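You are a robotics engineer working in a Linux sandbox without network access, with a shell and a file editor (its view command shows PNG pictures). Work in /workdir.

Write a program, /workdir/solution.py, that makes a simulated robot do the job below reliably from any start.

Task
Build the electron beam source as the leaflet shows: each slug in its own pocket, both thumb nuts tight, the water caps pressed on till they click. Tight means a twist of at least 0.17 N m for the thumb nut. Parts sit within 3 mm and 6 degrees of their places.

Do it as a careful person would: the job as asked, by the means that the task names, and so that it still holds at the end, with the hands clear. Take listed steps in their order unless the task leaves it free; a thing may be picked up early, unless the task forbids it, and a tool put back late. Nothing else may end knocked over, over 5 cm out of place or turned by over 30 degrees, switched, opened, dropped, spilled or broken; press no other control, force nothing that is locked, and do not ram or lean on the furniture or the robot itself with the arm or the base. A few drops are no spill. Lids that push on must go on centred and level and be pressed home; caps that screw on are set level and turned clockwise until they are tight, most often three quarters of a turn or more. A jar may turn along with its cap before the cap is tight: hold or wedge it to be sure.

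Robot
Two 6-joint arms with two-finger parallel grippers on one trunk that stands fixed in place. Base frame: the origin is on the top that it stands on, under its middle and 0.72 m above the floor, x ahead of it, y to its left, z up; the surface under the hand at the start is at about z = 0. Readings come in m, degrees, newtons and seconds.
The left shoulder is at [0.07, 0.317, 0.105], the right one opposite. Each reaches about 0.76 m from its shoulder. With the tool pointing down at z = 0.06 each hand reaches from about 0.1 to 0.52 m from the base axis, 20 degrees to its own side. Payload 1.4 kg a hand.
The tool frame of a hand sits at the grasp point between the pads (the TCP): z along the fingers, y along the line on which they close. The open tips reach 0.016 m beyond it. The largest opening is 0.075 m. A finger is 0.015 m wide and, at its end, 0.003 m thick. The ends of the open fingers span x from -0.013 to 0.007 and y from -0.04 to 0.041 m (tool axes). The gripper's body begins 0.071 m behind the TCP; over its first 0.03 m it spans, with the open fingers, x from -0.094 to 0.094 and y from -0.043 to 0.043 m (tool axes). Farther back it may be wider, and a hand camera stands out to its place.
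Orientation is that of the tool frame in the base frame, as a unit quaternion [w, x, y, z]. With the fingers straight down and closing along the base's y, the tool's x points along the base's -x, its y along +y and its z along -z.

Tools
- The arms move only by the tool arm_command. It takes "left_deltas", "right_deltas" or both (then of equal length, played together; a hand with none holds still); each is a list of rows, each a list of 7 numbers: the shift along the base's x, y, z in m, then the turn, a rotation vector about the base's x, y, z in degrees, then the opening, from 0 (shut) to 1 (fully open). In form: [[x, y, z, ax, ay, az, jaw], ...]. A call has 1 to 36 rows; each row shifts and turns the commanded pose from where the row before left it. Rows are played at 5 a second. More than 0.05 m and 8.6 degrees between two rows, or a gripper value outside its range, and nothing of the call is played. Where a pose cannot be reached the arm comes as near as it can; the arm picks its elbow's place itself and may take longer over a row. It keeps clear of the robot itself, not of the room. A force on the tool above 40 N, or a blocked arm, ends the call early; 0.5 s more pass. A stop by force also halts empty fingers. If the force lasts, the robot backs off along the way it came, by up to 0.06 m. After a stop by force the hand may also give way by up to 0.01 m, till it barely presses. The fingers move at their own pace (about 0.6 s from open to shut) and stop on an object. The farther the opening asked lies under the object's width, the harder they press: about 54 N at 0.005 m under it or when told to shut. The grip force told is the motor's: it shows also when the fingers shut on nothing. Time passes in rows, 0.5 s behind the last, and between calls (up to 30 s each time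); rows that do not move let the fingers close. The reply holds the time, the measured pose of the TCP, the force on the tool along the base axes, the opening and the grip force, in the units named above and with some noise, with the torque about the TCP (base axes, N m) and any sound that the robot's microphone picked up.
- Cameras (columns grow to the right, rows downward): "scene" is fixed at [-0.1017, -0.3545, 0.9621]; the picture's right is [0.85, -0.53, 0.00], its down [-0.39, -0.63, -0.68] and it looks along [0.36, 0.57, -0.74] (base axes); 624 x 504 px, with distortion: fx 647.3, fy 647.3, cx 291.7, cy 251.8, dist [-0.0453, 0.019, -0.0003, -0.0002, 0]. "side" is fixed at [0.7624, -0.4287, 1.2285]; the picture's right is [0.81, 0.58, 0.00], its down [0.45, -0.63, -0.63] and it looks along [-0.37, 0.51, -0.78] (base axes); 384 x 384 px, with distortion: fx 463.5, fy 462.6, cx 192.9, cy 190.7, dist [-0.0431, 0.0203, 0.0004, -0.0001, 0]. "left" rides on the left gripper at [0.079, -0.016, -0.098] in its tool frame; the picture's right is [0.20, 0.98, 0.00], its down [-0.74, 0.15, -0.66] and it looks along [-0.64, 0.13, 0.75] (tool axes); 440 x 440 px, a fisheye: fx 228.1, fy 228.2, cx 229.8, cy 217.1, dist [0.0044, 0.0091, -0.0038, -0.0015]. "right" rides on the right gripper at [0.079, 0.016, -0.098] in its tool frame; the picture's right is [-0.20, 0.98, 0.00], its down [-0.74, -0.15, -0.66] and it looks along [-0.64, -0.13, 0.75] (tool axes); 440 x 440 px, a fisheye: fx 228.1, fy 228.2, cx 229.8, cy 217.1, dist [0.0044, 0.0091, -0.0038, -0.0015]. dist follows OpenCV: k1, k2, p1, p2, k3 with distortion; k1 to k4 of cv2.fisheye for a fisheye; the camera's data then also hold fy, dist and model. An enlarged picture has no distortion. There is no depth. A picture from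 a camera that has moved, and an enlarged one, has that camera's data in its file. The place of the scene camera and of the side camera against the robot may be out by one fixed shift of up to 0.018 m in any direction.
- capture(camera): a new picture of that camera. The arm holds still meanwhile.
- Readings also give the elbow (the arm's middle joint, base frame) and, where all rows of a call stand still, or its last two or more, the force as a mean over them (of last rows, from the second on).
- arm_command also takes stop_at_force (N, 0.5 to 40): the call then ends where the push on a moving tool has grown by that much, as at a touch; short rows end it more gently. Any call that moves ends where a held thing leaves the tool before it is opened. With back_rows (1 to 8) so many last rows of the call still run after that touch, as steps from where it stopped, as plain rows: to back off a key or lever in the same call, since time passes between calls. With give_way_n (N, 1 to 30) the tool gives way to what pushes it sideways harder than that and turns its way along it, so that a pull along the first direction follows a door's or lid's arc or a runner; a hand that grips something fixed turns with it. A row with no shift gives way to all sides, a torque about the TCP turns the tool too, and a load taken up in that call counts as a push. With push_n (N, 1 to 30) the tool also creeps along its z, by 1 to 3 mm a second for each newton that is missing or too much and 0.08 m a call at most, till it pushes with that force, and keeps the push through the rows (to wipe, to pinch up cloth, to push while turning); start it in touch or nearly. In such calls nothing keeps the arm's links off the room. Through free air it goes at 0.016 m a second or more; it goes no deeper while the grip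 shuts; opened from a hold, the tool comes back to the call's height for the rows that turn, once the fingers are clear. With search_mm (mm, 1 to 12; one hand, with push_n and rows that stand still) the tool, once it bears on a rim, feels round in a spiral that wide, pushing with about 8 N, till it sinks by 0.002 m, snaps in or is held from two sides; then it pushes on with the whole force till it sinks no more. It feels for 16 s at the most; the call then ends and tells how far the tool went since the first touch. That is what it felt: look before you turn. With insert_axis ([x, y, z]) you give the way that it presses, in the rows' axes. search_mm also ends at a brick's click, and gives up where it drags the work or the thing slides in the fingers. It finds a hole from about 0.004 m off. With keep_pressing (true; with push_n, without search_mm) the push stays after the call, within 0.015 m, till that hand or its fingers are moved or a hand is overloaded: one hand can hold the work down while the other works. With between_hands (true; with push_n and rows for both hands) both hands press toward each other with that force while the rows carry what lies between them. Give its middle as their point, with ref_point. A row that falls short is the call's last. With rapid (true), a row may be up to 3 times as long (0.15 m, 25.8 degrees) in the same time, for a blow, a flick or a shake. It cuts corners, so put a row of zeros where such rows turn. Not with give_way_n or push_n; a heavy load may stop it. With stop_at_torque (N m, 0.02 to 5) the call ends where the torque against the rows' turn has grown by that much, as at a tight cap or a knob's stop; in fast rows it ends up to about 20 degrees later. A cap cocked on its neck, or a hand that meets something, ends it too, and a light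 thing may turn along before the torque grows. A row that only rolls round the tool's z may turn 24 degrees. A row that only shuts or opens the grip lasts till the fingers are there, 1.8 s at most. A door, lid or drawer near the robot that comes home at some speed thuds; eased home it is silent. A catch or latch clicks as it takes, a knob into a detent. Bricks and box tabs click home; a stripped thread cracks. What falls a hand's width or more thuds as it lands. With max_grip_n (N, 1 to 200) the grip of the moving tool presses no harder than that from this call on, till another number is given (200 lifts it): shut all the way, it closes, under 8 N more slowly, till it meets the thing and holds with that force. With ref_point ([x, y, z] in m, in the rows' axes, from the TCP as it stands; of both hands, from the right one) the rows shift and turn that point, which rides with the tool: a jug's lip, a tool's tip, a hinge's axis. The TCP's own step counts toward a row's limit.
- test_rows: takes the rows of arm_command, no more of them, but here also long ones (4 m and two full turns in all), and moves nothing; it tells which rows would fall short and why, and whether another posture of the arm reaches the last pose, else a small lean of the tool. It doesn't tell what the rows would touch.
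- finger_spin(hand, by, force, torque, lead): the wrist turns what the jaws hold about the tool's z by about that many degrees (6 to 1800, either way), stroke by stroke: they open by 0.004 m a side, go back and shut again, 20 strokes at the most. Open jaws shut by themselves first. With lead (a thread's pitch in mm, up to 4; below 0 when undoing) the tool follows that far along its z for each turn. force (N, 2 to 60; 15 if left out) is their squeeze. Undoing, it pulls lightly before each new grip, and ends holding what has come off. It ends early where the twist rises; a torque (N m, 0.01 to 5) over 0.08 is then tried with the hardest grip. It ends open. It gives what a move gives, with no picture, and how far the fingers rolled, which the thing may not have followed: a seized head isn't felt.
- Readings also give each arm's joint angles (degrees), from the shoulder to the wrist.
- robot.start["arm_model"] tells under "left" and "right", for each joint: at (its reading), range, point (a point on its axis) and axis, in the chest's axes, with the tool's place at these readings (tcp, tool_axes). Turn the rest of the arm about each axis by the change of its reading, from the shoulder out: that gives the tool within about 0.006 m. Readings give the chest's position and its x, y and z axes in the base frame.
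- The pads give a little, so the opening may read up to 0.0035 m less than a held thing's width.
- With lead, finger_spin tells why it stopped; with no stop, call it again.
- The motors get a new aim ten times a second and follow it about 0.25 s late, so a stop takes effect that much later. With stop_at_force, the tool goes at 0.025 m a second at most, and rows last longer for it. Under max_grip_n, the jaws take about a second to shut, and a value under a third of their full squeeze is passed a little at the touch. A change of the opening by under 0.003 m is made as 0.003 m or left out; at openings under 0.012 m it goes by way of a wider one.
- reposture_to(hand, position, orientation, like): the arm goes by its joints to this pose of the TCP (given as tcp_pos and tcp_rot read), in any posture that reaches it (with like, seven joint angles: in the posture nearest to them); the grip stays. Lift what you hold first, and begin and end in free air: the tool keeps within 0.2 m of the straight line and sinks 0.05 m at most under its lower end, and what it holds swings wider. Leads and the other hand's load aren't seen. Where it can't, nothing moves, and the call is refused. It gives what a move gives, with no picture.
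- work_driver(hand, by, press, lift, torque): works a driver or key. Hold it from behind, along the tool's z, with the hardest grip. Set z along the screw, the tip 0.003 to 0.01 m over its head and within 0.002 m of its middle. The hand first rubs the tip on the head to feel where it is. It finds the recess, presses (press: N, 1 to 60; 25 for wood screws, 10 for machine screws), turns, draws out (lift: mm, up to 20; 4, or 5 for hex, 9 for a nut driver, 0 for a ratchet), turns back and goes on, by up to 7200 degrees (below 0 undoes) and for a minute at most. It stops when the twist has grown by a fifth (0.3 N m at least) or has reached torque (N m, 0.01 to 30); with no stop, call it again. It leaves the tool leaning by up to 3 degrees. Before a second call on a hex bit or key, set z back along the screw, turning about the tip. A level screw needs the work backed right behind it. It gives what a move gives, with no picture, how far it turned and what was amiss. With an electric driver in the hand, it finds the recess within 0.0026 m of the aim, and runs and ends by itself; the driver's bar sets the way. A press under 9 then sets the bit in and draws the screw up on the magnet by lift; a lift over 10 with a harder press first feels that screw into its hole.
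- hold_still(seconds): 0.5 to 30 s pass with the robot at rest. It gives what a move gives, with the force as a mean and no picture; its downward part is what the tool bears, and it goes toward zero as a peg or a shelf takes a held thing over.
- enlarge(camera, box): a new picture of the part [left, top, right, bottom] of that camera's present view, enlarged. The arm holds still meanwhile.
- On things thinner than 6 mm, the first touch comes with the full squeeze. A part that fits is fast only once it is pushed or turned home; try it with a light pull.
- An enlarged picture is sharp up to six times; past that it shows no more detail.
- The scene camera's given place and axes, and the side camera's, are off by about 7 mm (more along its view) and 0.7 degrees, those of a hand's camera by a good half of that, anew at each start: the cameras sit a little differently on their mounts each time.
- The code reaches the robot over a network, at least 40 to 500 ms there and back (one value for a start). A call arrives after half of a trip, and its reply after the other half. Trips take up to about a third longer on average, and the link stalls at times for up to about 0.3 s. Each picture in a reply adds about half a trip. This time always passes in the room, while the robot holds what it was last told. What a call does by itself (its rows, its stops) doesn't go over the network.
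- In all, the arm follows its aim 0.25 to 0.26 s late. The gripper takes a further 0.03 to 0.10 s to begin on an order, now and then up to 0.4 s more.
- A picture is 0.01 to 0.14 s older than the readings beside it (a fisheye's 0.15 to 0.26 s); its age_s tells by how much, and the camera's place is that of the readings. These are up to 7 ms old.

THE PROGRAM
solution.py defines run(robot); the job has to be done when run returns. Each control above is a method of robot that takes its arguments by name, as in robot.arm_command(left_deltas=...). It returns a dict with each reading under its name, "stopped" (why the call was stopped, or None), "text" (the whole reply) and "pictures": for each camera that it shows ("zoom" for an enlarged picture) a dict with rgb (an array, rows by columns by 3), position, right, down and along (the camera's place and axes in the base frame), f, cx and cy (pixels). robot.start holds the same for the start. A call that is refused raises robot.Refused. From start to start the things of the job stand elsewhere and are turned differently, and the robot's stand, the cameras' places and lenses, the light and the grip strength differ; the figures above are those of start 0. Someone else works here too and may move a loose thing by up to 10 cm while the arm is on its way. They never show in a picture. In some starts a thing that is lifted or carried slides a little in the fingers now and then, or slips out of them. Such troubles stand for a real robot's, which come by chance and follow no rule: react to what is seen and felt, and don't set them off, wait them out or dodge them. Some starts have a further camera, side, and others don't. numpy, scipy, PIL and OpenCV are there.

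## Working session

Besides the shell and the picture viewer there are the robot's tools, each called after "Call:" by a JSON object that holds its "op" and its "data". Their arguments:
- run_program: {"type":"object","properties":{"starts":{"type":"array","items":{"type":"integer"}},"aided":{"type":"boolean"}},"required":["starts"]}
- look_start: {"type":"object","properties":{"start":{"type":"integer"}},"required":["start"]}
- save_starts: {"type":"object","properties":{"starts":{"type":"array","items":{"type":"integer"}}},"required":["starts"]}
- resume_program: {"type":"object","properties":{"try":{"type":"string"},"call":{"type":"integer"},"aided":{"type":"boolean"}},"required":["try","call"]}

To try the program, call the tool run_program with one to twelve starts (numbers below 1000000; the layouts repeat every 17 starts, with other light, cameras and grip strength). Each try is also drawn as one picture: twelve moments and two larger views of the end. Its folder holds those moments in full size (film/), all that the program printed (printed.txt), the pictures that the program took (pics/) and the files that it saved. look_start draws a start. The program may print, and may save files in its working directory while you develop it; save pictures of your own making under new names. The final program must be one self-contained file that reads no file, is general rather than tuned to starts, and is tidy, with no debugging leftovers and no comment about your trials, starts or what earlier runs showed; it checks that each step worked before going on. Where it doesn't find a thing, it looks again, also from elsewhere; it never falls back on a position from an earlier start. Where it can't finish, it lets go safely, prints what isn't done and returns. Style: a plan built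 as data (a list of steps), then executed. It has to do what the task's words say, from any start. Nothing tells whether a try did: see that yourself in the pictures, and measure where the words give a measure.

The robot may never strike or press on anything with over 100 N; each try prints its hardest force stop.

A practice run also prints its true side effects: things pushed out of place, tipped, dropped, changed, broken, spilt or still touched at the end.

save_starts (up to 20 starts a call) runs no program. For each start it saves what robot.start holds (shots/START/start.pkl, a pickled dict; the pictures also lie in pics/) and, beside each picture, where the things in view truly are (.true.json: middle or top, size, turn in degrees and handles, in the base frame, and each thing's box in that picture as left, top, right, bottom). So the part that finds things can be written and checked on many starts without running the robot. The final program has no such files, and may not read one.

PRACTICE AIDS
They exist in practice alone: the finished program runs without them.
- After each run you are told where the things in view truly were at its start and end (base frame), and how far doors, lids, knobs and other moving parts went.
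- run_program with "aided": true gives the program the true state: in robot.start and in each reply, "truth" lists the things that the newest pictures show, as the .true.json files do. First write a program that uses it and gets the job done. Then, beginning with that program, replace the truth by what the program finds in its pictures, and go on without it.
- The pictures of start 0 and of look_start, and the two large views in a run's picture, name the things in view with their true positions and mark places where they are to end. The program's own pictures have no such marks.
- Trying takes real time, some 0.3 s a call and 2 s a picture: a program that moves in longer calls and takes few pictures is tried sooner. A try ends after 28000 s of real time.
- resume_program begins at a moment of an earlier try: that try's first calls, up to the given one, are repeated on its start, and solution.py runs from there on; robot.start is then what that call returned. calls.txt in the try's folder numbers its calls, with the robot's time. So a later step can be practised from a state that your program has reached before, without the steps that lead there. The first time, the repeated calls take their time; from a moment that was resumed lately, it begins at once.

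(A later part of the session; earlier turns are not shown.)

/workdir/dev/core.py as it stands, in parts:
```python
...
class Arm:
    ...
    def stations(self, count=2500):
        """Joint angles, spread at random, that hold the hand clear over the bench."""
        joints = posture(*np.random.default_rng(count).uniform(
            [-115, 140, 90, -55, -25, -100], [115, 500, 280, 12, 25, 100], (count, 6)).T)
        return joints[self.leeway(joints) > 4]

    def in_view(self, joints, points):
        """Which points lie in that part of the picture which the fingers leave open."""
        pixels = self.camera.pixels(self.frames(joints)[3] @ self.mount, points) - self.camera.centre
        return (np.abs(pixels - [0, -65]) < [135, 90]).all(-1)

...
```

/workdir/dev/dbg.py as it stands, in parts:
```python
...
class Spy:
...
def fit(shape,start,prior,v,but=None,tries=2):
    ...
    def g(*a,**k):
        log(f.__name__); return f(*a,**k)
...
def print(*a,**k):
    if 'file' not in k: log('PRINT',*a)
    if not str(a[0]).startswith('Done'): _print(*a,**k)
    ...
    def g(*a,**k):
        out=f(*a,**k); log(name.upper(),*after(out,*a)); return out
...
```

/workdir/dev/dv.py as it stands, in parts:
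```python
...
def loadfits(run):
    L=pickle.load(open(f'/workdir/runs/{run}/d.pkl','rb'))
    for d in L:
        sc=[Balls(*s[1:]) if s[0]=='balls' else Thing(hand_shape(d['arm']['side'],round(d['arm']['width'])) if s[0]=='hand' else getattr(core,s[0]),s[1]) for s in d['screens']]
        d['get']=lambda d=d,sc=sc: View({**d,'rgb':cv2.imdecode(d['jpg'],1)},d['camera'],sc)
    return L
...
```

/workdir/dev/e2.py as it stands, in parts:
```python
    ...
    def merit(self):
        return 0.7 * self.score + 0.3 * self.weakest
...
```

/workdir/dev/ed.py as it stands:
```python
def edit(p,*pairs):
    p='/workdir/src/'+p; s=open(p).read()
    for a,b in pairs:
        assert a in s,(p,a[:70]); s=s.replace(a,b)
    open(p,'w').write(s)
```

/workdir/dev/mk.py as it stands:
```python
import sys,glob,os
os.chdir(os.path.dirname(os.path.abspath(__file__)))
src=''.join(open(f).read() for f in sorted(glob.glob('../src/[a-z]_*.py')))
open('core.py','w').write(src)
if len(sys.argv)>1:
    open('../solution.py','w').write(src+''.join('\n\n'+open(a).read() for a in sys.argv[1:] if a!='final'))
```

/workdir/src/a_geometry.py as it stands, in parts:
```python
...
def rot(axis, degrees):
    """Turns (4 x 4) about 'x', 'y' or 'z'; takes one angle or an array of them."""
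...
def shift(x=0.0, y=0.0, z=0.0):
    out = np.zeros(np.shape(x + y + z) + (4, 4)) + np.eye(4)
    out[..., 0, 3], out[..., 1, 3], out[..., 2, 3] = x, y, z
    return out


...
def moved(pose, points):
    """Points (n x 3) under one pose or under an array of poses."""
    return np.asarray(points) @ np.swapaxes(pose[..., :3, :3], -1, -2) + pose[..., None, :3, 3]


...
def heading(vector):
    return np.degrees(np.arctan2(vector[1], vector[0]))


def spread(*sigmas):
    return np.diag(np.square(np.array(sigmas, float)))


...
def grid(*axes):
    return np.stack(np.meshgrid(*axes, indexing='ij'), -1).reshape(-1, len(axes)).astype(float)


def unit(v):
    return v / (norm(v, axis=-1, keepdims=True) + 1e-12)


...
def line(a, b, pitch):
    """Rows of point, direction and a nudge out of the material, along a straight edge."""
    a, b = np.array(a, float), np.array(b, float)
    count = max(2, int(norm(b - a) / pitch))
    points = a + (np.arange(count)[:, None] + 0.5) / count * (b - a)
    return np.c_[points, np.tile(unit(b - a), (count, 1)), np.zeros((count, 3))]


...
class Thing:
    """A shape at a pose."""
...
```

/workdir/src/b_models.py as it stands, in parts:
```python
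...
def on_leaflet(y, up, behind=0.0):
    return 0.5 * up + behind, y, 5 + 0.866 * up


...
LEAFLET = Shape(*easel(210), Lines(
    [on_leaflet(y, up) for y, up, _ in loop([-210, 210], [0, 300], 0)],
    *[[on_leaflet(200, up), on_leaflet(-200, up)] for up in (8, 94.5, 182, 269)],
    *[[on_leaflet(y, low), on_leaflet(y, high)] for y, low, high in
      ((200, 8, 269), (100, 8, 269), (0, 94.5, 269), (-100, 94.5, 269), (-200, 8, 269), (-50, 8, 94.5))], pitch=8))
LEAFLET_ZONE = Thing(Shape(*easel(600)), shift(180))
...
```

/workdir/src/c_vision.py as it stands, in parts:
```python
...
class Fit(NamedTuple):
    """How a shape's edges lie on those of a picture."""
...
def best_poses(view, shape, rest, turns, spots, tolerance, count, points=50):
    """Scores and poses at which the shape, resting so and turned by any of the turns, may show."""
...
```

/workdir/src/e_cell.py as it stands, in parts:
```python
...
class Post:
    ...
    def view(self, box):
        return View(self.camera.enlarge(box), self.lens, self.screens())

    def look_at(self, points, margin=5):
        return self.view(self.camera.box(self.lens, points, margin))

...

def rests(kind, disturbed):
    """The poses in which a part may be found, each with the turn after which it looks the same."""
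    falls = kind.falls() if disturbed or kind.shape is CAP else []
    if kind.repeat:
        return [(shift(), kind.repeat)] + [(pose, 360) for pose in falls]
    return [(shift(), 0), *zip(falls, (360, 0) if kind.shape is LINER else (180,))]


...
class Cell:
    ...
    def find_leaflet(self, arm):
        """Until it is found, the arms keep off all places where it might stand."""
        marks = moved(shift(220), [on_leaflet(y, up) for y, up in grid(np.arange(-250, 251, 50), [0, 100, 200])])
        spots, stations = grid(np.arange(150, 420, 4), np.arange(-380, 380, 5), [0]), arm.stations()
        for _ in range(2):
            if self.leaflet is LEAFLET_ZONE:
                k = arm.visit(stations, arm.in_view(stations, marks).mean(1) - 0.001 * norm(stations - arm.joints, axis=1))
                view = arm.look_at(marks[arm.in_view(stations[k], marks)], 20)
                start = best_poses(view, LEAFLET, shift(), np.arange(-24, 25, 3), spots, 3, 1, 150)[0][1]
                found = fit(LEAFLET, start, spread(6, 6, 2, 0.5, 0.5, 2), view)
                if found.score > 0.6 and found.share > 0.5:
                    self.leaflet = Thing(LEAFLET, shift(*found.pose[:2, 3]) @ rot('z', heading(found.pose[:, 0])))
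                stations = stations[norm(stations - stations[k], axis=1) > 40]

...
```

```bash
cd /workdir/dev; cat lg.py sf.py dv.py off.py | head -150; cat dbg.py x7.py
```

```text
import sys,re
run,a,b=sys.argv[1],int(sys.argv[2]),int(sys.argv[3]); skip=sys.argv[4:] 
for l in open(f'/workdir/runs/{run}/log.txt'):
    m=re.match(r'\[(\d+) t\d+\] +(.*)',l)
    if m and a<=int(m[1])<=b and "TEXT {'stopped" not in l and not any(s in l for s in skip):
        print(m[1],re.sub(r' +',' ',re.sub(r'; the commanded.*|stopped in |arm_command |: the force on the tool changed by as much as was asked','',m[2]))[:190])
from dv import *
L=loadfits(sys.argv[1]); a,b=int(sys.argv[2]),int(sys.argv[3]); showfits([d for d in L if a<=d['n']<=b and (len(sys.argv)<5 or d['who'] in sys.argv[4:] or d['shape'] in sys.argv[4:])][:16])
from core import *
import pickle,json,time,sys,os
np.set_printoptions(linewidth=200,suppress=True,precision=2)
def camera_of(p,O=(0,0,0)): return frame(p['right'],p['down'],p['along'],np.array(p['position'])*1000-O)
def draw(view,shape,pose,s=1.5,im=None,col=(0,255,0),gamma=.75):
    if im is None: im=cv2.resize((255*(view.rgb[...,::-1]/255.)**gamma).astype(np.uint8),None,fx=s,fy=s,interpolation=cv2.INTER_CUBIC)
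    if shape is None: return im
    e,_=view.edges_of(shape,pose)
    for a in (view.project(moved(pose,e[:,:3]))+.5)*s-.5:
        cv2.circle(im,(int(a[0]*16),int(a[1]*16)),10,col,-1,cv2.LINE_AA,4)
    return im
def sheet(ims,n=3,name='a'):
    h=max(i.shape[0] for i in ims); w=max(i.shape[1] for i in ims)
    ims=[cv2.copyMakeBorder(i,0,h-i.shape[0],0,w-i.shape[1],0) for i in ims]
    while len(ims)%n: ims.append(ims[0]*0)
    cv2.imwrite(f'/workdir/pics/{name}.png',np.vstack([np.hstack(ims[i:i+n]) for i in range(0,len(ims),n)]))
def bundle(build,par,items,free,widths=(2,2,1.5,1.5,1,1,.8,.8),psig=2.0,offset=False):
    """items: [views,pose,prior,start,arg]"""
    par=dict(par); p0=dict(par); n=len(free)+2; off=np.zeros(2)
    for w in widths:
        H=np.zeros((n+6*len(items),)*2); b=np.zeros(len(H)); sc=[]
        for i,k in enumerate(free): H[i,i]+=1/psig**2; b[i]+=(p0[k]-par[k])/psig**2
        H[n-2,n-2]+=1 if offset else 1e9; H[n-1,n-1]+=1 if offset else 1e9
        cache={}
        for j,it in enumerate(items):
            views,pose,prior,start,arg=it; ix=np.r_[np.arange(n),n+6*j+np.arange(6)]
            for v in views:
                a=v.arg if hasattr(v,'arg') else arg
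                if a not in cache: cache[a]=[build(par,a)]+[build({**par,k:par[k]+1e-3},a) for k in free]
                S=cache[a]; eye=moved(inv(pose),[v.eye])[0]
                E=[np.vstack([p.edges(eye) for p in s.pieces]) for s in S]
                m=~S[0].hides(E[0][:,:3]+E[0][:,6:],eye)&v.sees(moved(pose,E[0][:,:3]))
                if m.sum()<5: continue
                u,nn,J=v.trace(pose,E[0][m]); scale=v.f/norm(moved(pose,E[0][m,:3])-v.eye,axis=1)
                Jp=[]
                for e in E[1:]:
                    d=((v.project(moved(pose,e[m,:3]))-u)*nn).sum(1)/1e-3 if len(e)==len(m) else 0*scale
                    Jp.append(np.where(np.abs(d)<10*scale,d,0))
                J=np.c_[np.array(Jp).T,nn,np.einsum('ni,nij->nj',nn,J)]
                ww=w*max(1,np.median(scale)/4)
                o,s=v.peaks(u,nn,ww); bel=s*np.exp(-.5*(o/ww)**2); sc.append(bel.max(1).mean()); bel/=bel.sum(1,keepdims=True)+.15
                H[np.ix_(ix,ix)]+=J.T@(J*bel.sum(1)[:,None])/ww**2; b[ix]+=J.T@(bel*o).sum(1)/ww**2
            s_=slice(n+6*j,n+6*j+6); H[s_,s_]+=inv(prior); b[s_]-=inv(prior)@untwist(inv(start)@pose)
        x=np.linalg.solve(H,b)
        for i,k in enumerate(free): par[k]+=x[i]
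        off+=x[n-2:n]
        for j,it in enumerate(items):
            it[1]=it[1]@twist(x[n+6*j:n+6*j+6])
            for v in it[0]: v.centre=v.centre+x[n-2:n]
    sd=np.sqrt(np.diag(inv(H)))
    print('score',round(np.mean(sc),3),'off',off,' '.join(f'{k}={par[k]:.2f}({sd[i]:.2f})' for i,k in enumerate(free)))
    return par
def oproj(p,c):
    m=p.get('model'); fy=p.get('fy',p['f'])
    if m=='fisheye':
        r=np.hypot(c[...,0],c[...,1])+1e-12; th=np.arctan2(r,c[...,2]); k=p['dist']
        s=th*(1+k[0]*th**2+k[1]*th**4+k[2]*th**6+k[3]*th**8)/r; x,y=c[...,0]*s,c[...,1]*s
    else:
        x,y=c[...,0]/c[...,2],c[...,1]/c[...,2]
        if m=='radial':
            k=p['dist']; r2=x*x+y*y; s=1+k[0]*r2+k[1]*r2**2+k[4]*r2**3
            x,y=x*s+2*k[2]*x*y+k[3]*(r2+2*x*x), y*s+k[2]*(r2+2*y*y)+2*k[3]*x*y
    return np.stack([p['f']*x+p['cx'],fy*y+p['cy']],-1)
def fake(p,f=None,c=None,size=None):
    f=f or p['f']; size=size or p['rgb'].shape[1::-1]; c=(p['cx'],p['cy']) if c is None else c
    x,y=np.meshgrid(np.arange(size[0])+.5,np.arange(size[1])+.5); u=(oproj(p,np.dstack([(x-c[0])/f,(y-c[1])/f,1+0*x]))-.5).astype(np.float32)
    return dict(rgb=cv2.remap(p['rgb'],u,None,cv2.INTER_CUBIC),f=f,cx=c[0],cy=c[1],**{k:p[k] for k in('position','right','down','along')})
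def shot(i):
    st=pickle.load(open(f'/workdir/shots/{i}/start.pkl','rb')); T={}
    for cam in st['pictures']:
        for t in json.load(open(f'/workdir/shots/{i}/pics/000_{cam}.true.json'))['things']: T[tuple(t['centre'])]=t
    T=list(T.values()); pole=max([t['centre'] for t in T if t['name']=='pole piece'],key=lambda c:c[1])
    return st,T,np.array([pole[0]*1000-110,pole[1]*1000+180,0])
def load(run):
    i=int(run.split('start')[1])%17; st,T,O=shot(i); L=pickle.load(open(f'/workdir/runs/{run}/d.pkl','rb')); V=[]
    for d in L:
        sc=[Balls(*b) for b in d['screens']]+[Thing(PLATE,shift()),Thing(TRUNK,shift(*-O))]
        if d.get('hand'): sc.append(Thing(hand_shape(d['hand'][0],round(d['hand'][1])),d['hand'][2]))
        v=View(d,d['camera'],sc); v.tag=d['tag']; v.d=d; V.append(v)
    for t in T: t['p']=np.array(t['centre'])*1000-O
    return V,T,O
import core
def loadfits(run):
    L=pickle.load(open(f'/workdir/runs/{run}/d.pkl','rb'))
    for d in L:
        sc=[Balls(*s[1:]) if s[0]=='balls' else Thing(hand_shape(d['arm']['side'],round(d['arm']['width'])) if s[0]=='hand' else getattr(core,s[0]),s[1]) for s in d['screens']]
        d['get']=lambda d=d,sc=sc: View({**d,'rgb':cv2.imdecode(d['jpg'],1)},d['camera'],sc)
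    return L
def showfits(ds,n=4,size=380,name='a'):
    ims=[]
    for d in ds:
        v=d['get'](); im=draw(v,getattr(core,d['shape'],None),d['pose'],size/v.size[0]); cv2.putText(im,f"{d['n']} {d['who']} {d['score']:.2f}",(4,14),0,.5,(0,0,255),1); ims.append(im)
    sheet(ims,n,name)
from dv import *
import io,builtins
def offline(run,n):
    class R: Refused=KeyError
    S=pickle.load(open(f'/workdir/runs/{run}/state_{n}.pkl','rb')); r=R(); r.start=S['start']; cell=Cell(r,KIT)
    cell.stand=S['stand']; cell.posts=[Post(cell,Camera(r,n),l) for n,l in S['posts']]; cell.racks=[Thing(RACK,p) for p in S['racks']]; cell.leaflet=Thing(LEAFLET,S['leaflet']); cell.surveyed=True
    for k,pose,name,seated,known in S['parts']:
        p=Part(KINDS[k],pose,name.split()[0] if len(KINDS[k].colours)>1 else (KINDS[k].colours or [None])[0]); p.seated,p.ends_known=seated,known; cell.parts.append(p)
    for a,d in zip(cell.arms,S['arms']):
        vars(a).update(d); a.load=None if d['load'] is None else cell.parts[d['load']]
    return cell
import pickle, time, sys, traceback
np.set_printoptions(linewidth=200,suppress=True,precision=1)
LOG=[]; LOGF=open('log.txt','w'); T0=time.process_time(); STATE={'n':0,'truth':None,'time':0}
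def log(*a): print(f'[{STATE["n"]} t{STATE["time"]:.0f}]',*a,file=LOGF,flush=True)
KEYS=('stopped','text','time','truth','pictures')
class Spy:
    def __init__(s,r): s.r=r; s.start=r.start; s.Refused=r.Refused
    def __getattr__(s,name):
        def call(**k):
            out=getattr(s.r,name)(**k); STATE['n']+=1
            if out.get('truth'): STATE['truth']=out['truth']
            STATE['time']=out.get('time',STATE['time'])
            if out.get('stopped'): log('STOP',name,out['stopped'][:110])
            extra={k:v for k,v in out.items() if k not in KEYS and not k.startswith(('left','right','chest','enlarged','head','stop'))}
            if name!='enlarge' and (extra or any(w in out['text'].lower() for w in('sound','heard','click','thud','crack','short'))): log('TEXT',extra,' | '.join(l for l in out['text'].split('\n') if not l.startswith(('left_','right_','left joints','right joints','chest','time','stopped')))[:300])
            return out
        return call
_fit=fit
SHAPES={id(v):k for k,v in list(globals().items()) if isinstance(v,Shape)}
def fit(shape,start,prior,v,but=None,tries=2):
    f=_fit(shape,start,prior,v,but,tries); who=sys._getframe(1).f_code.co_name
    if who in('examine','sight','measure'): who=sys._getframe(2).f_code.co_name
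    if who=='shows': who='confirm'
    if who!='sightings':
        name=SHAPES.get(id(shape),'?')
        log(' fit',who,name,f'{f.score:.2f} w{f.weakest:.2f} sh{f.share:.2f} e{f.evidence:.0f}',step_between(start,f.pose),'at',f.pose[:3,3])
        LOG.append(dict(n=STATE['n'],who=who,shape=name,start=start,prior=prior,pose=f.pose,score=f.score,jpg=cv2.imencode('.png',v.rgb)[1],f=v.f,cx=v.centre[0]+.4,cy=v.centre[1]+.4,camera=v.camera,truth=STATE['truth'],
            screens=[('balls',s.middles,s.radii) if isinstance(s,Balls) else (SHAPES.get(id(s.shape),'hand'),s.pose) for s in v.screens if s is not but],arm=getattr(v,'arm',None)))
    return f
_view=Arm.view
def view(self,box):
    v=_view(self,box); v.arm=dict(side=self.side,width=self.width,joints=self.joints,tool=self.tool,errors=self.errors,mount=self.mount,stand=self.cell.stand); return v
Arm.view=view
def traced(f):
    def g(*a,**k):
        log(f.__name__); return f(*a,**k)
    return g
_choose=choose_leg
def choose_leg(cell,parts,step):
    l=_choose(cell,parts,step); log('LEG',step.part,l.arm.side,'cost',round(l.cost),'hold',round(np.degrees(np.arccos(-l.hold[2,2]))),'from',l.start[:3,3],'to',l.end[:3,3],'j',l.arm.joints_for(l.start@l.hold).round(),l.arm.joints_for(l.end@l.hold).round()); return l
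_print=print
def print(*a,**k):
    if 'file' not in k: log('PRINT',*a)
    if not str(a[0]).startswith('Done'): _print(*a,**k)
def finish():
    _print('cpu',round(time.process_time()-T0),'calls',STATE['n']); pickle.dump(LOG,open('d.pkl','wb'))
def save_state(cell,tag):
    A=[{k:v for k,v in vars(a).items() if k not in('cell','robot','camera','load','reply')}|{'load':cell.parts.index(a.load) if a.load else None,'reply':{k:v for k,v in a.reply.items() if k!='pictures'}} for a in cell.arms]
    S=dict(arms=A,stand=cell.stand,posts=[(p.camera.name,p.lens) for p in cell.posts],racks=[r.pose for r in cell.racks],leaflet=cell.leaflet.pose,parts=[(p.kind.name,p.pose,p.name,p.seated,p.ends_known) for p in cell.parts],n=STATE['n'],start=STATE['start'])
    pickle.dump(S,open(f'state_{STATE["n"]}.pkl','wb')); log('STATE',tag,STATE['n'])
def load_state(robot,path):
    S=pickle.load(open(path,'rb')); r=Spy(robot); r.start=STATE['start']=S['start']; STATE['n']=S['n']; cell=Cell(r,KIT)
    cell.stand=S['stand']; cell.posts=[Post(cell,Camera(r,n),l) for n,l in S['posts']]; cell.racks=[Thing(RACK,p) for p in S['racks']]; cell.leaflet=Thing(LEAFLET,S['leaflet']); cell.surveyed=True
    for k,pose,name,seated,known in S['parts']:
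        p=Part(KINDS[k],pose,name.split()[0] if len(KINDS[k].colours)>1 else (KINDS[k].colours or [None])[0]); p.seated,p.ends_known=seated,known; cell.parts.append(p)
    for a,d in zip(cell.arms,S['arms']):
        vars(a).update(d); a.load=None if d['load'] is None else cell.parts[d['load']]
    return cell
def begin(robot):
    STATE['start']={k:v for k,v in robot.start.items() if k!='truth'}; cell=Cell(Spy(robot),KIT); persist(cell,survey,tries=4); print('missing',dict(cell.missing()),'leaflet',untwist(cell.leaflet.pose)); return cell
def tr(name): return [(t['centre'],t['yaw'],t['tilt']) for t in STATE['truth'] or [] if name in t['name']]

def wrap(name,after):
    f=globals()[name]
    def g(*a,**k):
        out=f(*a,**k); log(name.upper(),*after(out,*a)); return out
    globals()[name]=g
wrap('lower',lambda o,arm,*a:(arm.load.name,round(o,1),arm.push))
wrap('feel_in',lambda o,arm,*a:(arm.load.name,round(o,1)))
wrap('locate',lambda o,arm,part,seat:(part.name,o,untwist(inv(seat)@part.pose)))
wrap('take',lambda o,leg:(leg.part.name,round(leg.arm.width,1),leg.arm.reply[leg.arm.side+'_grasp_force']))
_send=Arm.send
def send(self,*a,**k):
    out=_send(self,*a,**k); who=[sys._getframe(i).f_code.co_name for i in (1,2)]
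    if who[1]=='pull_tight': STATE.setdefault('tw',[]).append(self.torque)
    if who[1]=='press_on': log('PUSH',self.push,round(gap_under(self,shift(z=39.8)),1),round(self.width,1),self.reply.get('heard'))
    if who==['trace','tighten'] and self.jaw==0: log('STROKE',self.torque,round(self.width,1),self.tool[:3,3])
    return out
Arm.send=send
wrap('pull_tight',lambda o,arm,g,idle:(o,idle,STATE.pop('tw',None),round(arm.width,1),tr('nut')))
_recover=recover
def recover(cell):
    for arm in cell.arms:
        if arm.load and not arm.holds_load(): print('LOST',arm.load.name,(arm.tool@arm.held)[:3,3]); STATE['lost']=arm.load.kind.name.split()[0]
    cell.surveyed and save_state(cell,'recover'); _recover(cell)

def proceed(cell,k0):
    try:
        for k in range(k0,len(PLAN)):
            save_state(cell,k)
            if not persist(cell,PLAN[k].skill,PLAN[k]): print('gave up at',k,PLAN[k]); break
        else: print('all done')
        for arm in cell.arms:
            if not persist(cell,wind_up,arm,tries=3): persist(cell,release,arm,tries=2)
    finally: finish()
def run(robot): proceed(begin(robot),0)
```

```bash
cd /workdir/dev; grep -n "LEAFLET\|RACK" ../runs/034_start64/log.txt | head -20; grep -h "leaflet" ../runs/03[34]*/printed.txt ../runs/027*/printed.txt ../runs/022*/printed.txt| sed 's/.*leaflet//'; for r in ../runs/03[34]*; do echo $r $(grep -h "find_leaflet" $r/log.txt | cut -c1-75); done; python sf.py 034_start64 0 150 LEAFLET
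```

```text
12:[19 t50]  fit find_leaflet LEAFLET 0.78 w0.65 sh0.82 e241 [ 3.6  1.6 -0.2  0.7 -1.6 -0.9] at [ 181.6 -378.4   -0.2]
 [192.4 -50.8   0.    0.    0.    0.3]
 [196.5 104.2   0.    0.    0.   -3.3]
 [223.   -2.9   0.    0.    0.    0.2]
 [207.7  90.7   0.    0.    0.    3. ]
 [191.5   6.9   0.    0.    0.   -2.4]
 [220.4 -27.5   0.    0.    0.   -3.7]
 [235.6   0.4   0.    0.    0.   -0.3]
 [216.7  25.4   0.    0.    0.    4. ]
 [223.  -41.4   0.    0.    0.    3.4]
 [244.5   2.6   0.    0.    0.    0.9]
 [ 232.7 -113.7    0.     0.     0.    -3.7]
 [234.1  36.4   0.    0.    0.   -1.4]
 [234.6  15.2   0.    0.    0.   -2.2]
 [241.2   2.8   0.    0.    0.    0.2]
 [216.7 -62.7   0.    0.    0.   -1.2]
 [219.2  47.8   0.    0.    0.    7.6]
 [ 181.6 -378.4    0.     0.     0.    23.1]
 [236.5  -9.    0.    0.    0.    2.9]
 [193.  -49.5   0.    0.    0.    0.8]
 [195.3 103.2   0.    0.    0.   -3.2]
 [227.6  -0.1   0.    0.    0.    0.1]
 [205.9  93.8   0.    0.    0.    3.4]
 [184.1  10.8   0.    0.    0.   -2.4]
 [221.4 -26.2   0.    0.    0.   -3.7]
 [233.    0.3   0.    0.    0.   -0.4]
 [215.9  27.1   0.    0.    0.    4. ]
 [218.6 -45.1   0.    0.    0.    3.1]
 [217.  -65.1   0.    0.    0.   -1.4]
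 [215.5  27.    0.    0.    0.    4. ]
 [220.8  46.7   0.    0.    0.    7.6]
 [247.3   3.3   0.    0.    0.    0.9]
 [192.9   6.6   0.    0.    0.   -2.3]
 [221.2 -26.9   0.    0.    0.   -3.7]
 [ 233.3 -112.6    0.     0.     0.    -3.9]
 [230.3  -0.2   0.    0.    0.   -0.2]
 [235.7  37.8   0.    0.    0.   -1. ]
 [234.1  15.2   0.    0.    0.   -2.2]
 [241.    1.8   0.    0.    0.    0.6]
../runs/033_start31 [18 t40] fit find_leaflet LEAFLET 0.75 w0.75 sh0.78 e204 [10.4 -0.8 -0.4
../runs/033_start32 [18 t37] fit find_leaflet LEAFLET 0.78 w0.77 sh0.91 e266 [ 2.5 -0.8 -0.3
../runs/033_start33 [17 t29] fit find_leaflet LEAFLET 0.63 w0.62 sh0.92 e125 [ 1. -2.9 -0.8
../runs/033_start34 [18 t34] fit find_leaflet LEAFLET 0.73 w0.73 sh0.75 e182 [-6.3 -4.3 2.6
../runs/033_start37 [18 t36] fit find_leaflet LEAFLET 0.79 w0.77 sh0.88 e265 [ 13.5 -13.1 -6.
../runs/033_start38 [18 t38] fit find_leaflet LEAFLET 0.75 w0.74 sh0.90 e237 [-1.6 2.5 2.5 -
../runs/033_start40 [18 t42] fit find_leaflet LEAFLET 0.76 w0.75 sh0.85 e237 [ 1.6 0.4 -3.4
../runs/033_start45 [18 t42] fit find_leaflet LEAFLET 0.80 w0.78 sh0.93 e289 [ 2.7 -4.6 -2.4 -
../runs/034_start52 [18 t34] fit find_leaflet LEAFLET 0.76 w0.74 sh0.92 e251 [13. -1.4 -2.7
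../runs/034_start53 [19 t42] fit find_leaflet LEAFLET 0.64 w0.61 sh0.84 e127 [ 14.5 -12.4 -2.
../runs/034_start56 [18 t39] fit find_leaflet LEAFLET 0.70 w0.68 sh0.93 e194 [ 6.7 -3.7 -5.2
../runs/034_start58 [18 t38] fit find_leaflet LEAFLET 0.74 w0.72 sh0.96 e240 [ 4.1 1.4 1.3
../runs/034_start59 [19 t37] fit find_leaflet LEAFLET 0.75 w0.73 sh0.80 e208 [ 4.6 0.2 -0.4 -
../runs/034_start60 [17 t34] fit find_leaflet LEAFLET 0.73 w0.71 sh0.95 e225 [ 3.2 2.8 2.1 -
../runs/034_start61 [18 t35] fit find_leaflet LEAFLET 0.66 w0.65 sh0.89 e153 [ 2.7 -2.7 3.7 -
../runs/034_start63 [19 t39] fit find_leaflet LEAFLET 0.82 w0.81 sh0.79 e263 [ 1.2 -2.2 -2.
../runs/034_start64 [19 t50] fit find_leaflet LEAFLET 0.78 w0.65 sh0.82 e241 [ 3.6 1.6 -0.2
```

View /workdir/pics/a.png

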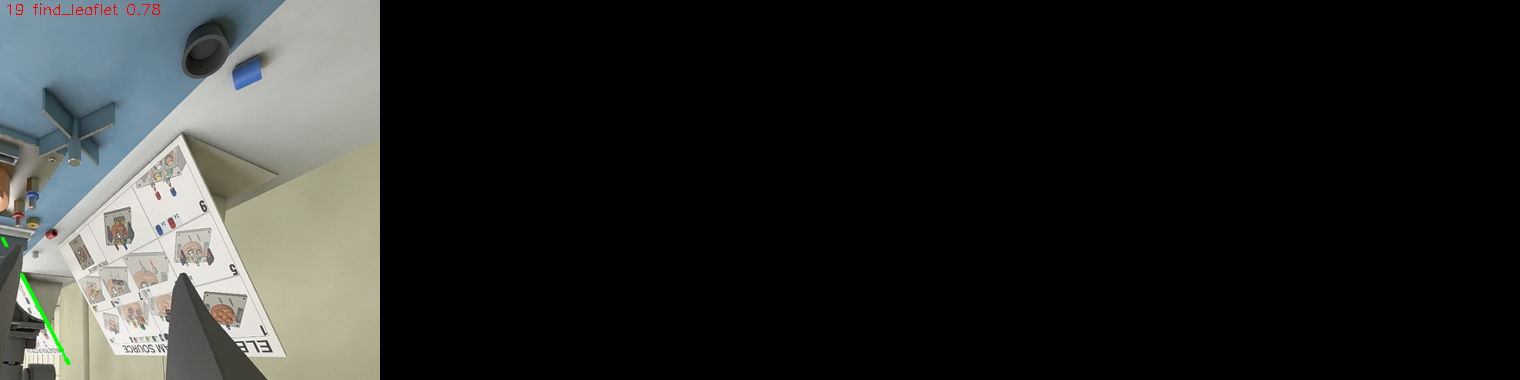

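View /workdir/runs/034_start64/film.png

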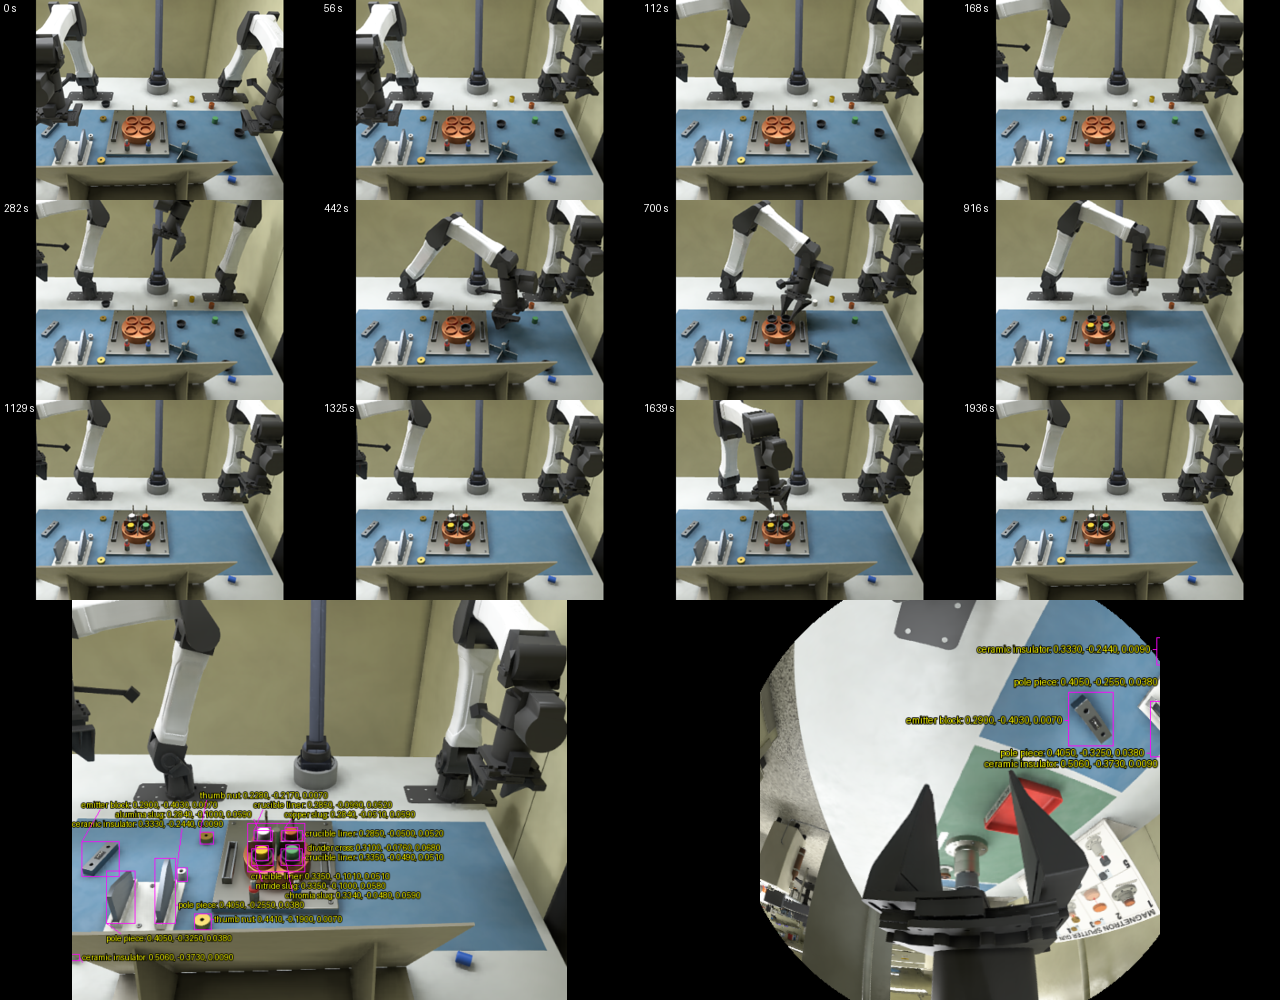

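```bash
cd /workdir; cat src/c_vision.py; grep -n -i -B1 -A6 "leaflet" src/b_models.py | head -90; ls shots; ls shots/13/pics
```

```text
# ----------------------------------------------------------------------------------------- vision

class Fit(NamedTuple):
    """How a shape's edges lie on those of a picture."""
    pose: np.ndarray
    cover: np.ndarray        # the covariance of the pose's twist
    score: float = 0.0       # how well the edges match
    weakest: float = 0.0     # the same for those of the direction that matches worst
    share: float = 0.0       # how many of them are in sight
    swell: float = 0.0       # how much larger than its shape the thing looks
    evidence: float = 0.0    # how many more of its edge points show than are missing

    def merit(self):
        return 0.7 * self.score + 0.3 * self.weakest


class View:
    """An enlarged picture, the pose of its camera and the things that may stand in its way."""

    def __init__(self, picture, camera, screens=()):
        self.rgb, self.f = np.asarray(picture['rgb']), picture['f']
        self.centre = np.array([picture['cx'], picture['cy']]) - 0.4
        self.size = np.array(self.rgb.shape[1::-1])
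        self.camera, self.screens = camera, list(screens)
        self.tones = 100 * np.sqrt(self.rgb.astype(np.float32) / 255 + 0.02)
        self.cache = {}

    @property
    def eye(self):
        return self.camera[:3, 3]

    def project(self, points):
        local = moved(inv(self.camera), points)
        return self.f * local[..., :2] / np.maximum(local[..., 2:], 1e-3) + self.centre

    def sees(self, points, but=None):
        pixels = self.project(points)
        seen = ((pixels > 2) & (pixels < self.size - 3)).all(1)
        for screen in self.screens:
            if screen is not but and seen.any():
                seen[seen] = ~screen.hides(points[seen], self.eye)
        return seen

    def field(self, blur, soft):
        """Squared gradients, at twice their angle, in units of the picture's grain (soft: under 1)."""
        level = int(round(2 * np.log2(max(blur, 0.8) / 0.8)))
        if (level, soft) not in self.cache:
            if soft:
                field = self.field(blur, False)
                field = field / (1 + norm(field, axis=2, keepdims=True))
            else:
                sigma = 0.8 * 2 ** (level / 2)
                smooth = cv2.GaussianBlur(self.tones, (0, 0), sigma)
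                gx, gy = (cv2.Sobel(smooth, -1, i, 1 - i, scale=sigma / 6.4) for i in (1, 0))
                field = np.dstack([(gx * gx - gy * gy).sum(2), (2 * gx * gy).sum(2)])
                field /= np.clip(6 * np.percentile(norm(field[::3, ::3], axis=2), 35), 0.3, 2.5) * sigma ** 0.5
            self.cache[level, soft] = field
        return self.cache[level, soft]

    def across(self, pixels, normals, blur, soft=False):
        """How strongly edges with these normals show at these pixels."""
        flat = pixels.reshape(len(pixels), -1, 2).astype(np.float32)
        found = np.vstack([cv2.remap(self.field(blur, soft), flat[i:i + 30000], None, cv2.INTER_LINEAR)
                           for i in range(0, len(flat), 30000)]).reshape(pixels.shape)
        nx, ny = normals[..., 0], normals[..., 1]
        return found[..., 0] * (nx * nx - ny * ny) + found[..., 1] * 2 * nx * ny

    def sweep(self, edges, spots, tolerance):
        """How well the edges show when they are shifted to each of the spots."""
        turn = self.camera[:3, :3].astype(np.float32)
        spots, ways = (spots - self.eye).astype(np.float32) @ turn, edges[:, 3:6].astype(np.float32) @ turn
        x, y, z = (spots[:, k, None] + edges[:, :3].astype(np.float32) @ turn[:, k] for k in range(3))
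        z = np.maximum(z, 1)
        x, y = x / z, y / z
        nx, ny = ways[:, 1] - y * ways[:, 2], x * ways[:, 2] - ways[:, 0]
        pixels = np.stack([x, y], -1) * np.float32(self.f) + self.centre.astype(np.float32)
        blur = tolerance * self.f / np.median(norm(spots[::17], axis=1))
        return (self.across(pixels, np.stack([nx, ny], -1), blur, True) / (nx * nx + ny * ny + 1e-6)).mean(1)

    def normals(self, points, directions):
        along = unit(self.project(points + 0.2 * directions) - self.project(points))
        return along[..., ::-1] * [1, -1]

    def trace(self, pose, edges):
        """Pixels and normals of edge points, and how the pixels move with a twist of the pose."""
        points = moved(pose, edges[:, :3])
        pixels = self.project(points)
        rates = np.stack([(self.project(points + 0.01 * pose[:3, k]) - pixels) / 0.01 for k in range(3)], -1)
        rates = np.concatenate([rates, np.radians(np.cross(edges[:, None, :3], rates))], -1)
        return pixels, self.normals(points, edges[:, 3:6] @ pose[:3, :3].T), rates

    def edges_of(self, shape, pose, but=None):
        """The edges in sight, and their share of those that face the camera."""
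        edges = shape.edges(moved(inv(pose), [self.eye])[0])
        seen = self.sees(moved(pose, edges[:, :3] + 3 * edges[:, 6:]), but)
        return edges[seen], seen.sum() / max(len(seen), 1)

    def peaks(self, pixels, normals, width):
        """Offsets and strengths of the edges met along each normal."""
        stride = max(0.75, width / 3)
        offsets = stride * np.arange(-9, 10)
        profile = np.sqrt(self.across(pixels[:, None] + offsets[:, None] * normals[:, None],
                                      normals[:, None], 0.8 * stride).clip(0))
        a, b, c = profile[:, :-2], profile[:, 1:-1], profile[:, 2:]
        strength = (b >= a) * (b > c) * (b > 0.7) * b * b / (1.5 + b * b)
        return offsets[1:-1] + stride * np.clip(0.5 * (a - c) / np.minimum(a - 2 * b + c, -1e-6), -1, 1), strength

    def colour(self, points):
        """Hue (degrees), saturation and brightness at the points."""
        pixels = self.project(points).round().clip(0, self.size - 1).astype(int)
        middling = np.median(self.rgb[pixels[:, 1], pixels[:, 0]], axis=0).astype(np.float32) / 255
        return cv2.cvtColor(middling[None, None], cv2.COLOR_RGB2HSV)[0, 0]

    def busy(self, points):
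        """Whether there are edges within about 10 mm of the points."""
        scale, pixels = self.f / np.median(norm(points - self.eye, axis=1)), self.project(points).astype(int)
        edges = cv2.blur(norm(self.field(1.2 * scale, True), axis=2), (int(20 * scale),) * 2)
        return edges[pixels[:, 1], pixels[:, 0]] > 0.12


def best_cells(scores, places, apart, count):
    """Indices of the highest scores, no two of them closer together than apart."""
    scores, chosen = scores.copy(), []
    while len(chosen) < count and len(scores) and scores.max() > -np.inf:
        chosen.append(int(scores.argmax()))
        scores[norm(places - places[chosen[-1]], axis=1) < apart] = -np.inf
    return chosen


def refine(shape, start, prior, view, pose, width, but):
    """Draws the shape's edges onto those of the picture, from width pixels off down to under one.

    Blur makes things look a little larger or smaller than they are, so the size is fitted too.
    """
    scale = view.f / norm(Thing(shape, pose).middle - view.eye)
    weight, state = np.zeros((7, 7)), np.zeros(7)
    weight[:6, :6], weight[6, 6] = inv(prior), (shape.high[:2].max() / (0.03 + 0.25 / scale)) ** 2
    widths = np.geomspace(max(width, 1.5), 0.7, 4 + int(2 * np.log2(max(width, 1))))
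    for k, width in enumerate(widths):
        if k in (0, len(widths) - 2):
            edges, share = view.edges_of(shape, pose, but)
            if len(edges) < 12:
                return Fit(start, prior)
        pixels, normals, rates = view.trace(pose, edges)
        rates = np.einsum('ni,nij->nj', normals, rates)
        rates = np.c_[rates, (rates[:, :3] * (edges[:, :3] - shape.middle)).sum(1)]
        offsets, strength = view.peaks(pixels, normals, width)
        slack = np.hypot(width, 0.12 * view.f / norm(moved(pose, edges[:, :3]) - view.eye, axis=1))[:, None]
        trust = min(1.0, 60 / len(rates)) / (0.5 * slack[:, 0]) ** 2
        before, state[:6] = np.r_[untwist(inv(start) @ pose), 0], 0
        for _ in range(3):
            misses = (offsets - (rates @ state)[:, None]) / slack
            belief = strength * np.exp(-0.5 * misses ** 2)
            belief /= belief.sum(1, keepdims=True) + 0.15
            information = weight + rates.T @ (rates * (trust * belief.sum(1))[:, None])
            state = np.linalg.solve(information, rates.T @ (trust * (belief * offsets).sum(1)) - weight @ before)
        pose = pose @ twist(state)
    matches = (strength * np.exp(-0.25 * misses ** 2)).max(1)
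    by_direction = np.linalg.eigvals(np.linalg.solve(normals.T @ normals + 1e-3 * np.eye(2), normals.T * matches @ normals))
    return Fit(pose, inv(information)[:6, :6], matches.mean(), by_direction.real.min(), share, state[6], (2 * matches - 1).sum())


def fit(shape, start, prior, view, but=None, tries=2):
    """The pose near start at which the shape fits the view best; prior is the twist's covariance."""
    edges, _ = view.edges_of(shape, start, but)
    if len(edges) < 8:
        return Fit(start, prior)
    pixels, normals, rates = view.trace(start, edges[::1 + len(edges) // 300])
    drift = rates.mean(0)
    cover = drift @ prior @ drift.T + np.eye(2)
    reach = 3 * np.sqrt(np.linalg.eigvalsh(cover).max())
    gain = prior @ drift.T @ inv(cover)
    warp = np.sqrt(np.einsum('nij,jk,nik->n', rates, prior - gain @ drift @ prior, rates).mean())
    stride = max(1.0, reach / 16, warp / 3)
    shifts = grid(*[np.arange(-np.ceil(reach / stride), np.ceil(reach / stride) + 1) * stride] * 2)
    odds = np.einsum('ni,ij,nj->n', shifts, inv(cover), shifts)
    shifts, odds = shifts[odds < 12], odds[odds < 12]
    scores = view.across(shifts[:, None] + pixels, normals, 0.8 * stride, soft=True).mean(1) - 0.003 * odds
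    fits = [refine(shape, start, prior, view, start @ twist(gain @ shifts[k]), max(1.5 * stride, warp), but)
            for k in best_cells(scores, shifts, 3 * stride, tries)]
    misfit = [untwist(inv(start) @ found.pose) for found in fits]
    return fits[int(np.argmax([f.merit() - 0.002 * v @ inv(prior) @ v for f, v in zip(fits, misfit)]))]


def turned_edges(shape, pose, eye, count):
    """Some of the edges that the eye sees, from the point on the bench under the pose."""
    edges = shape.edges(moved(inv(pose), [eye])[0])
    edges = edges[np.linspace(0, len(edges) - 1, min(count, len(edges))).astype(int)]
    return np.c_[moved(pose, edges[:, :3]) - pose[:3, 3] * [1, 1, 0], edges[:, 3:6] @ pose[:3, :3].T]


def best_poses(view, shape, rest, turns, spots, tolerance, count, points=50):
    """Scores and poses at which the shape, resting so and turned by any of the turns, may show."""
    poses = rot('z', turns) @ rest
    middle = shift(*spots[:, :2].mean(0))
    scores = np.array([view.sweep(turned_edges(shape, middle @ pose, view.eye, points), spots, tolerance) for pose in poses])
    poses[:, :2, 3] = 0
    return [(scores[:, k].max(), shift(*spots[k]) @ poses[scores[:, k].argmax()])
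            for k in best_cells(scores.max(0), spots, 15, count)]


137-
138:def on_leaflet(y, up, behind=0.0):
139-    return 0.5 * up + behind, y, 5 + 0.866 * up
140-
141-
142-def easel(half_width, pitch=None):
143-    """A board that leans back by 30 degrees, with its stand."""
144-    sides = (-half_width, half_width)
145:    return [Hull([on_leaflet(y, up, behind) for y in sides for up in (-5, 300) for behind in (0.5, 4)], pitch),
146-            Hull([(x, y - 50 * np.sign(y), z) for y in sides for x, z in ((4, 0), (190, 0), (190, 5), (110, 185))], None)]
147-
148-
149:LEAFLET = Shape(*easel(210), Lines(
150:    [on_leaflet(y, up) for y, up, _ in loop([-210, 210], [0, 300], 0)],
151:    *[[on_leaflet(200, up), on_leaflet(-200, up)] for up in (8, 94.5, 182, 269)],
152:    *[[on_leaflet(y, low), on_leaflet(y, high)] for y, low, high in
153-      ((200, 8, 269), (100, 8, 269), (0, 94.5, 269), (-100, 94.5, 269), (-200, 8, 269), (-50, 8, 94.5))], pitch=8))
154:LEAFLET_ZONE = Thing(Shape(*easel(600)), shift(180))
155-BENCH = (-395.0, 330.0), (-445.0, 440.0)
156-SURROUNDINGS = [Thing(Shape(body), shift()) for body in (
157-    block([-1200, 600], [505, 900], [-100, 1200], None),
158-    Lathe([(0, 1200), (30, 1200), (30, -100)], 122, 473, None),
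159-    block([-66, 57], [-612, -456], [0, 22], None),
160-    block([-115, 45], [-1000, -675], [0, 145], None))] + [Thing(Shape(*easel(300)), shift(200, -770))]
0
1
10
11
12
13
14
15
16
2
3
4
5
6
7
8
9
000_left.json
000_left.png
000_left.true.json
000_right.json
000_right.png
000_right.true.json
000_scene.json
000_scene.png
000_scene.true.json
000_side.json
000_side.png
000_side.true.json
```

```bash
cd /workdir/dev; cat > e1.py <<'E'
from ed import edit
edit('e_cell.py',
("""def rests(kind, disturbed):""",'''def leaflet_in(view):
    """The leaflet's pose, or None. Only poses that face the camera count: edge-on it would match any line."""
    spots, options = grid(np.arange(150, 420, 4), np.arange(-380, 380, 5), [0]), []
    for turn in np.arange(-24, 25, 3):
        middle, face = moved(rot('z', turn), [on_leaflet(0, 150), (-0.866, 0, 0.5)])
        facing = spots[unit(view.eye - spots - middle) @ face > 0.4]
        options += best_poses(view, LEAFLET, shift(), [turn], facing, 3, 1, 150) if len(facing) else []
    starts = [start for _, start in sorted(options, key=lambda option: -option[0])[:3]]
    found = max((fit(LEAFLET, start, spread(6, 6, 2, 0.5, 0.5, 2), view) for start in starts), key=Fit.merit, default=None)
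    if found and found.merit() > 0.57 and found.share > 0.5:
        return shift(*found.pose[:2, 3]) @ rot('z', heading(found.pose[:, 0]))
    return None


def rests(kind, disturbed):'''),
("""        spots, stations = grid(np.arange(150, 420, 4), np.arange(-380, 380, 5), [0]), arm.stations()
""","""        stations = arm.stations()
"""),
("""                view = arm.look_at(marks[arm.in_view(stations[k], marks)], 20)
                start = best_poses(view, LEAFLET, shift(), np.arange(-24, 25, 3), spots, 3, 1, 150)[0][1]
                found = fit(LEAFLET, start, spread(6, 6, 2, 0.5, 0.5, 2), view)
                if found.score > 0.6 and found.share > 0.5:
                    self.leaflet = Thing(LEAFLET, shift(*found.pose[:2, 3]) @ rot('z', heading(found.pose[:, 0])))
""","""                pose = leaflet_in(arm.look_at(marks[arm.in_view(stations[k], marks)], 20))
                self.leaflet = LEAFLET_ZONE if pose is None else Thing(LEAFLET, pose)
"""))
E
python e1.py; python mk.py dbg.py x7.py; cat > t37.py <<'E'
from dv import *
import glob,core
_f=core.fit; got=[]
def f(*a,**k):
    o=_f(*a,**k); got.append(o); return o
core.fit=f
for run in sorted(glob.glob('/workdir/runs/022_*')+glob.glob('/workdir/runs/027_*')+glob.glob('/workdir/runs/03[34]_*')):
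    if not os.path.exists(run+'/d.pkl'): print(run,'gone'); continue
    for d in [d for d in loadfits(os.path.basename(run)) if d['shape']=='LEAFLET']:
        got.clear(); t=time.time(); v=d['get'](); p=leaflet_in(v)
        c=None if p is None else unit(v.eye-moved(p,[on_leaflet(0,150)])[0])@(p[:3,:3]@[-.866,0,.5])
        print(os.path.basename(run),d['pose'][:2,3].round(),None if p is None else (p[:2,3].round(),round(heading(p[:,0]),1),round(c,2)),np.array([g.merit() for g in got]),round(time.time()-t,1))
E
python t37.py
```

```text
/workdir/runs/022_start1 gone
/workdir/runs/022_start10 gone
022_start11 [216.  27.] (array([216.,  27.]), np.float64(4.0), np.float64(0.84)) [0.72 0.72 0.72] 1.6
/workdir/runs/022_start12 gone
/workdir/runs/022_start2 gone
022_start3 [193.   7.] (array([193.,   7.]), np.float64(-2.3), np.float64(0.89)) [0.75 0.75 0.75] 1.4
022_start4 [221. -27.] (array([221., -27.]), np.float64(-3.7), np.float64(0.97)) [0.77 0.77 0.77] 1.4
/workdir/runs/022_start5 gone
/workdir/runs/022_start6 gone
/workdir/runs/022_start7 gone
/workdir/runs/022_start8 gone
/workdir/runs/022_start9 gone
/workdir/runs/027_start13 gone
/workdir/runs/027_start14 gone
/workdir/runs/027_start15 gone
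/workdir/runs/027_start16 gone
/workdir/runs/027_start17 gone
027_start20 [184.  11.] (array([184.,  11.]), np.float64(-2.4), np.float64(0.84)) [0.76 0.76 0.66] 1.4
/workdir/runs/027_start21 gone
/workdir/runs/027_start23 gone
027_start28 [216.  27.] (array([216.,  27.]), np.float64(4.0), np.float64(0.84)) [0.78 0.77 0.78] 1.3
/workdir/runs/033_start31 gone
/workdir/runs/033_start32 gone
/workdir/runs/033_start33 gone
/workdir/runs/033_start34 gone
/workdir/runs/033_start37 gone
/workdir/runs/033_start38 gone
/workdir/runs/033_start40 gone
/workdir/runs/033_start45 gone
/workdir/runs/034_start52 gone
/workdir/runs/034_start53 gone
/workdir/runs/034_start56 gone
/workdir/runs/034_start58 gone
/workdir/runs/034_start59 gone
/workdir/runs/034_start60 gone
/workdir/runs/034_start61 gone
/workdir/runs/034_start63 gone
034_start64 [ 182. -378.] (array([231.,  -9.]), np.float64(2.6), np.float64(0.59)) [0.78 0.77 0.49] 1.1
```

```bash
cd /workdir/runs; for r in 034_*; do echo "== $r"; grep -h "leant\|FEEL_IN\|PRINT Trouble\|LOST\|thud\|crack" $r/log.txt | cut -c1-170; done
```

```text
== 034_start52
[131 t244] PRINT Trouble: the liner is not where it was
[537 t840] FEEL_IN emitter 0.1
== 034_start53
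[310 t474] PRINT Trouble: the right arm did not get there: stopped in row 9 (right hand): the held thing left the tool; the commanded pose is now the measured one
[310 t474] PRINT LOST orange slug [-50.3  77.5  79.4]
[340 t542] PRINT Trouble: the orange slug does not show well from over it
[475 t757] PRINT Trouble: the pole piece has slid in the fingers
[590 t931] FEEL_IN emitter 0.8
== 034_start56
[137 t241] FEEL_IN liner -1.8
== 034_start58
[536 t808] FEEL_IN emitter -1.1
== 034_start59
[465 t609] FEEL_IN insulator 2.2
[680 t938] PRINT Trouble: the hand cannot reach there
[909 t1316] FEEL_IN red cap -0.1
== 034_start60
[214 t270] PRINT Trouble: the yellow slug is not where it was
[221 t280] PRINT Trouble: the yellow slug has been moved
== 034_start61
== 034_start63
[498 t737] FEEL_IN emitter 0.7
[833 t1320] FEEL_IN red cap 0.6
[848 t1341] PRINT Trouble: the red cap does not click
== 034_start64
[211 t497] FEEL_IN liner -1.4
[257 t578] PRINT Trouble: the right arm did not get there: row 1 (row 1: the arm would meet the robot's body; short by 0.01 m and 0.0 degrees)
[268 t603] PRINT Trouble: the liner is not where it was
[276 t621] PRINT Trouble: the right arm did not get there: row 4 (row 4: the arm would meet the robot's body; short by 0.007 m and 0.0 degrees)
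[279 t630] PRINT Trouble: the right arm did not get there: row 24 (row 24: the arm would meet the robot's body; short by 0.003 m and 3.0 degrees)
[308 t700] FEEL_IN liner -1.3
[318 t721] PRINT Trouble: the liner sits 0 mm and 5 degrees off
[631 t1354] PRINT Trouble: no pole piece is found
[744 t1645] PRINT Trouble: no pole piece is found
[850 t1924] PRINT Trouble: no pole piece is found
```

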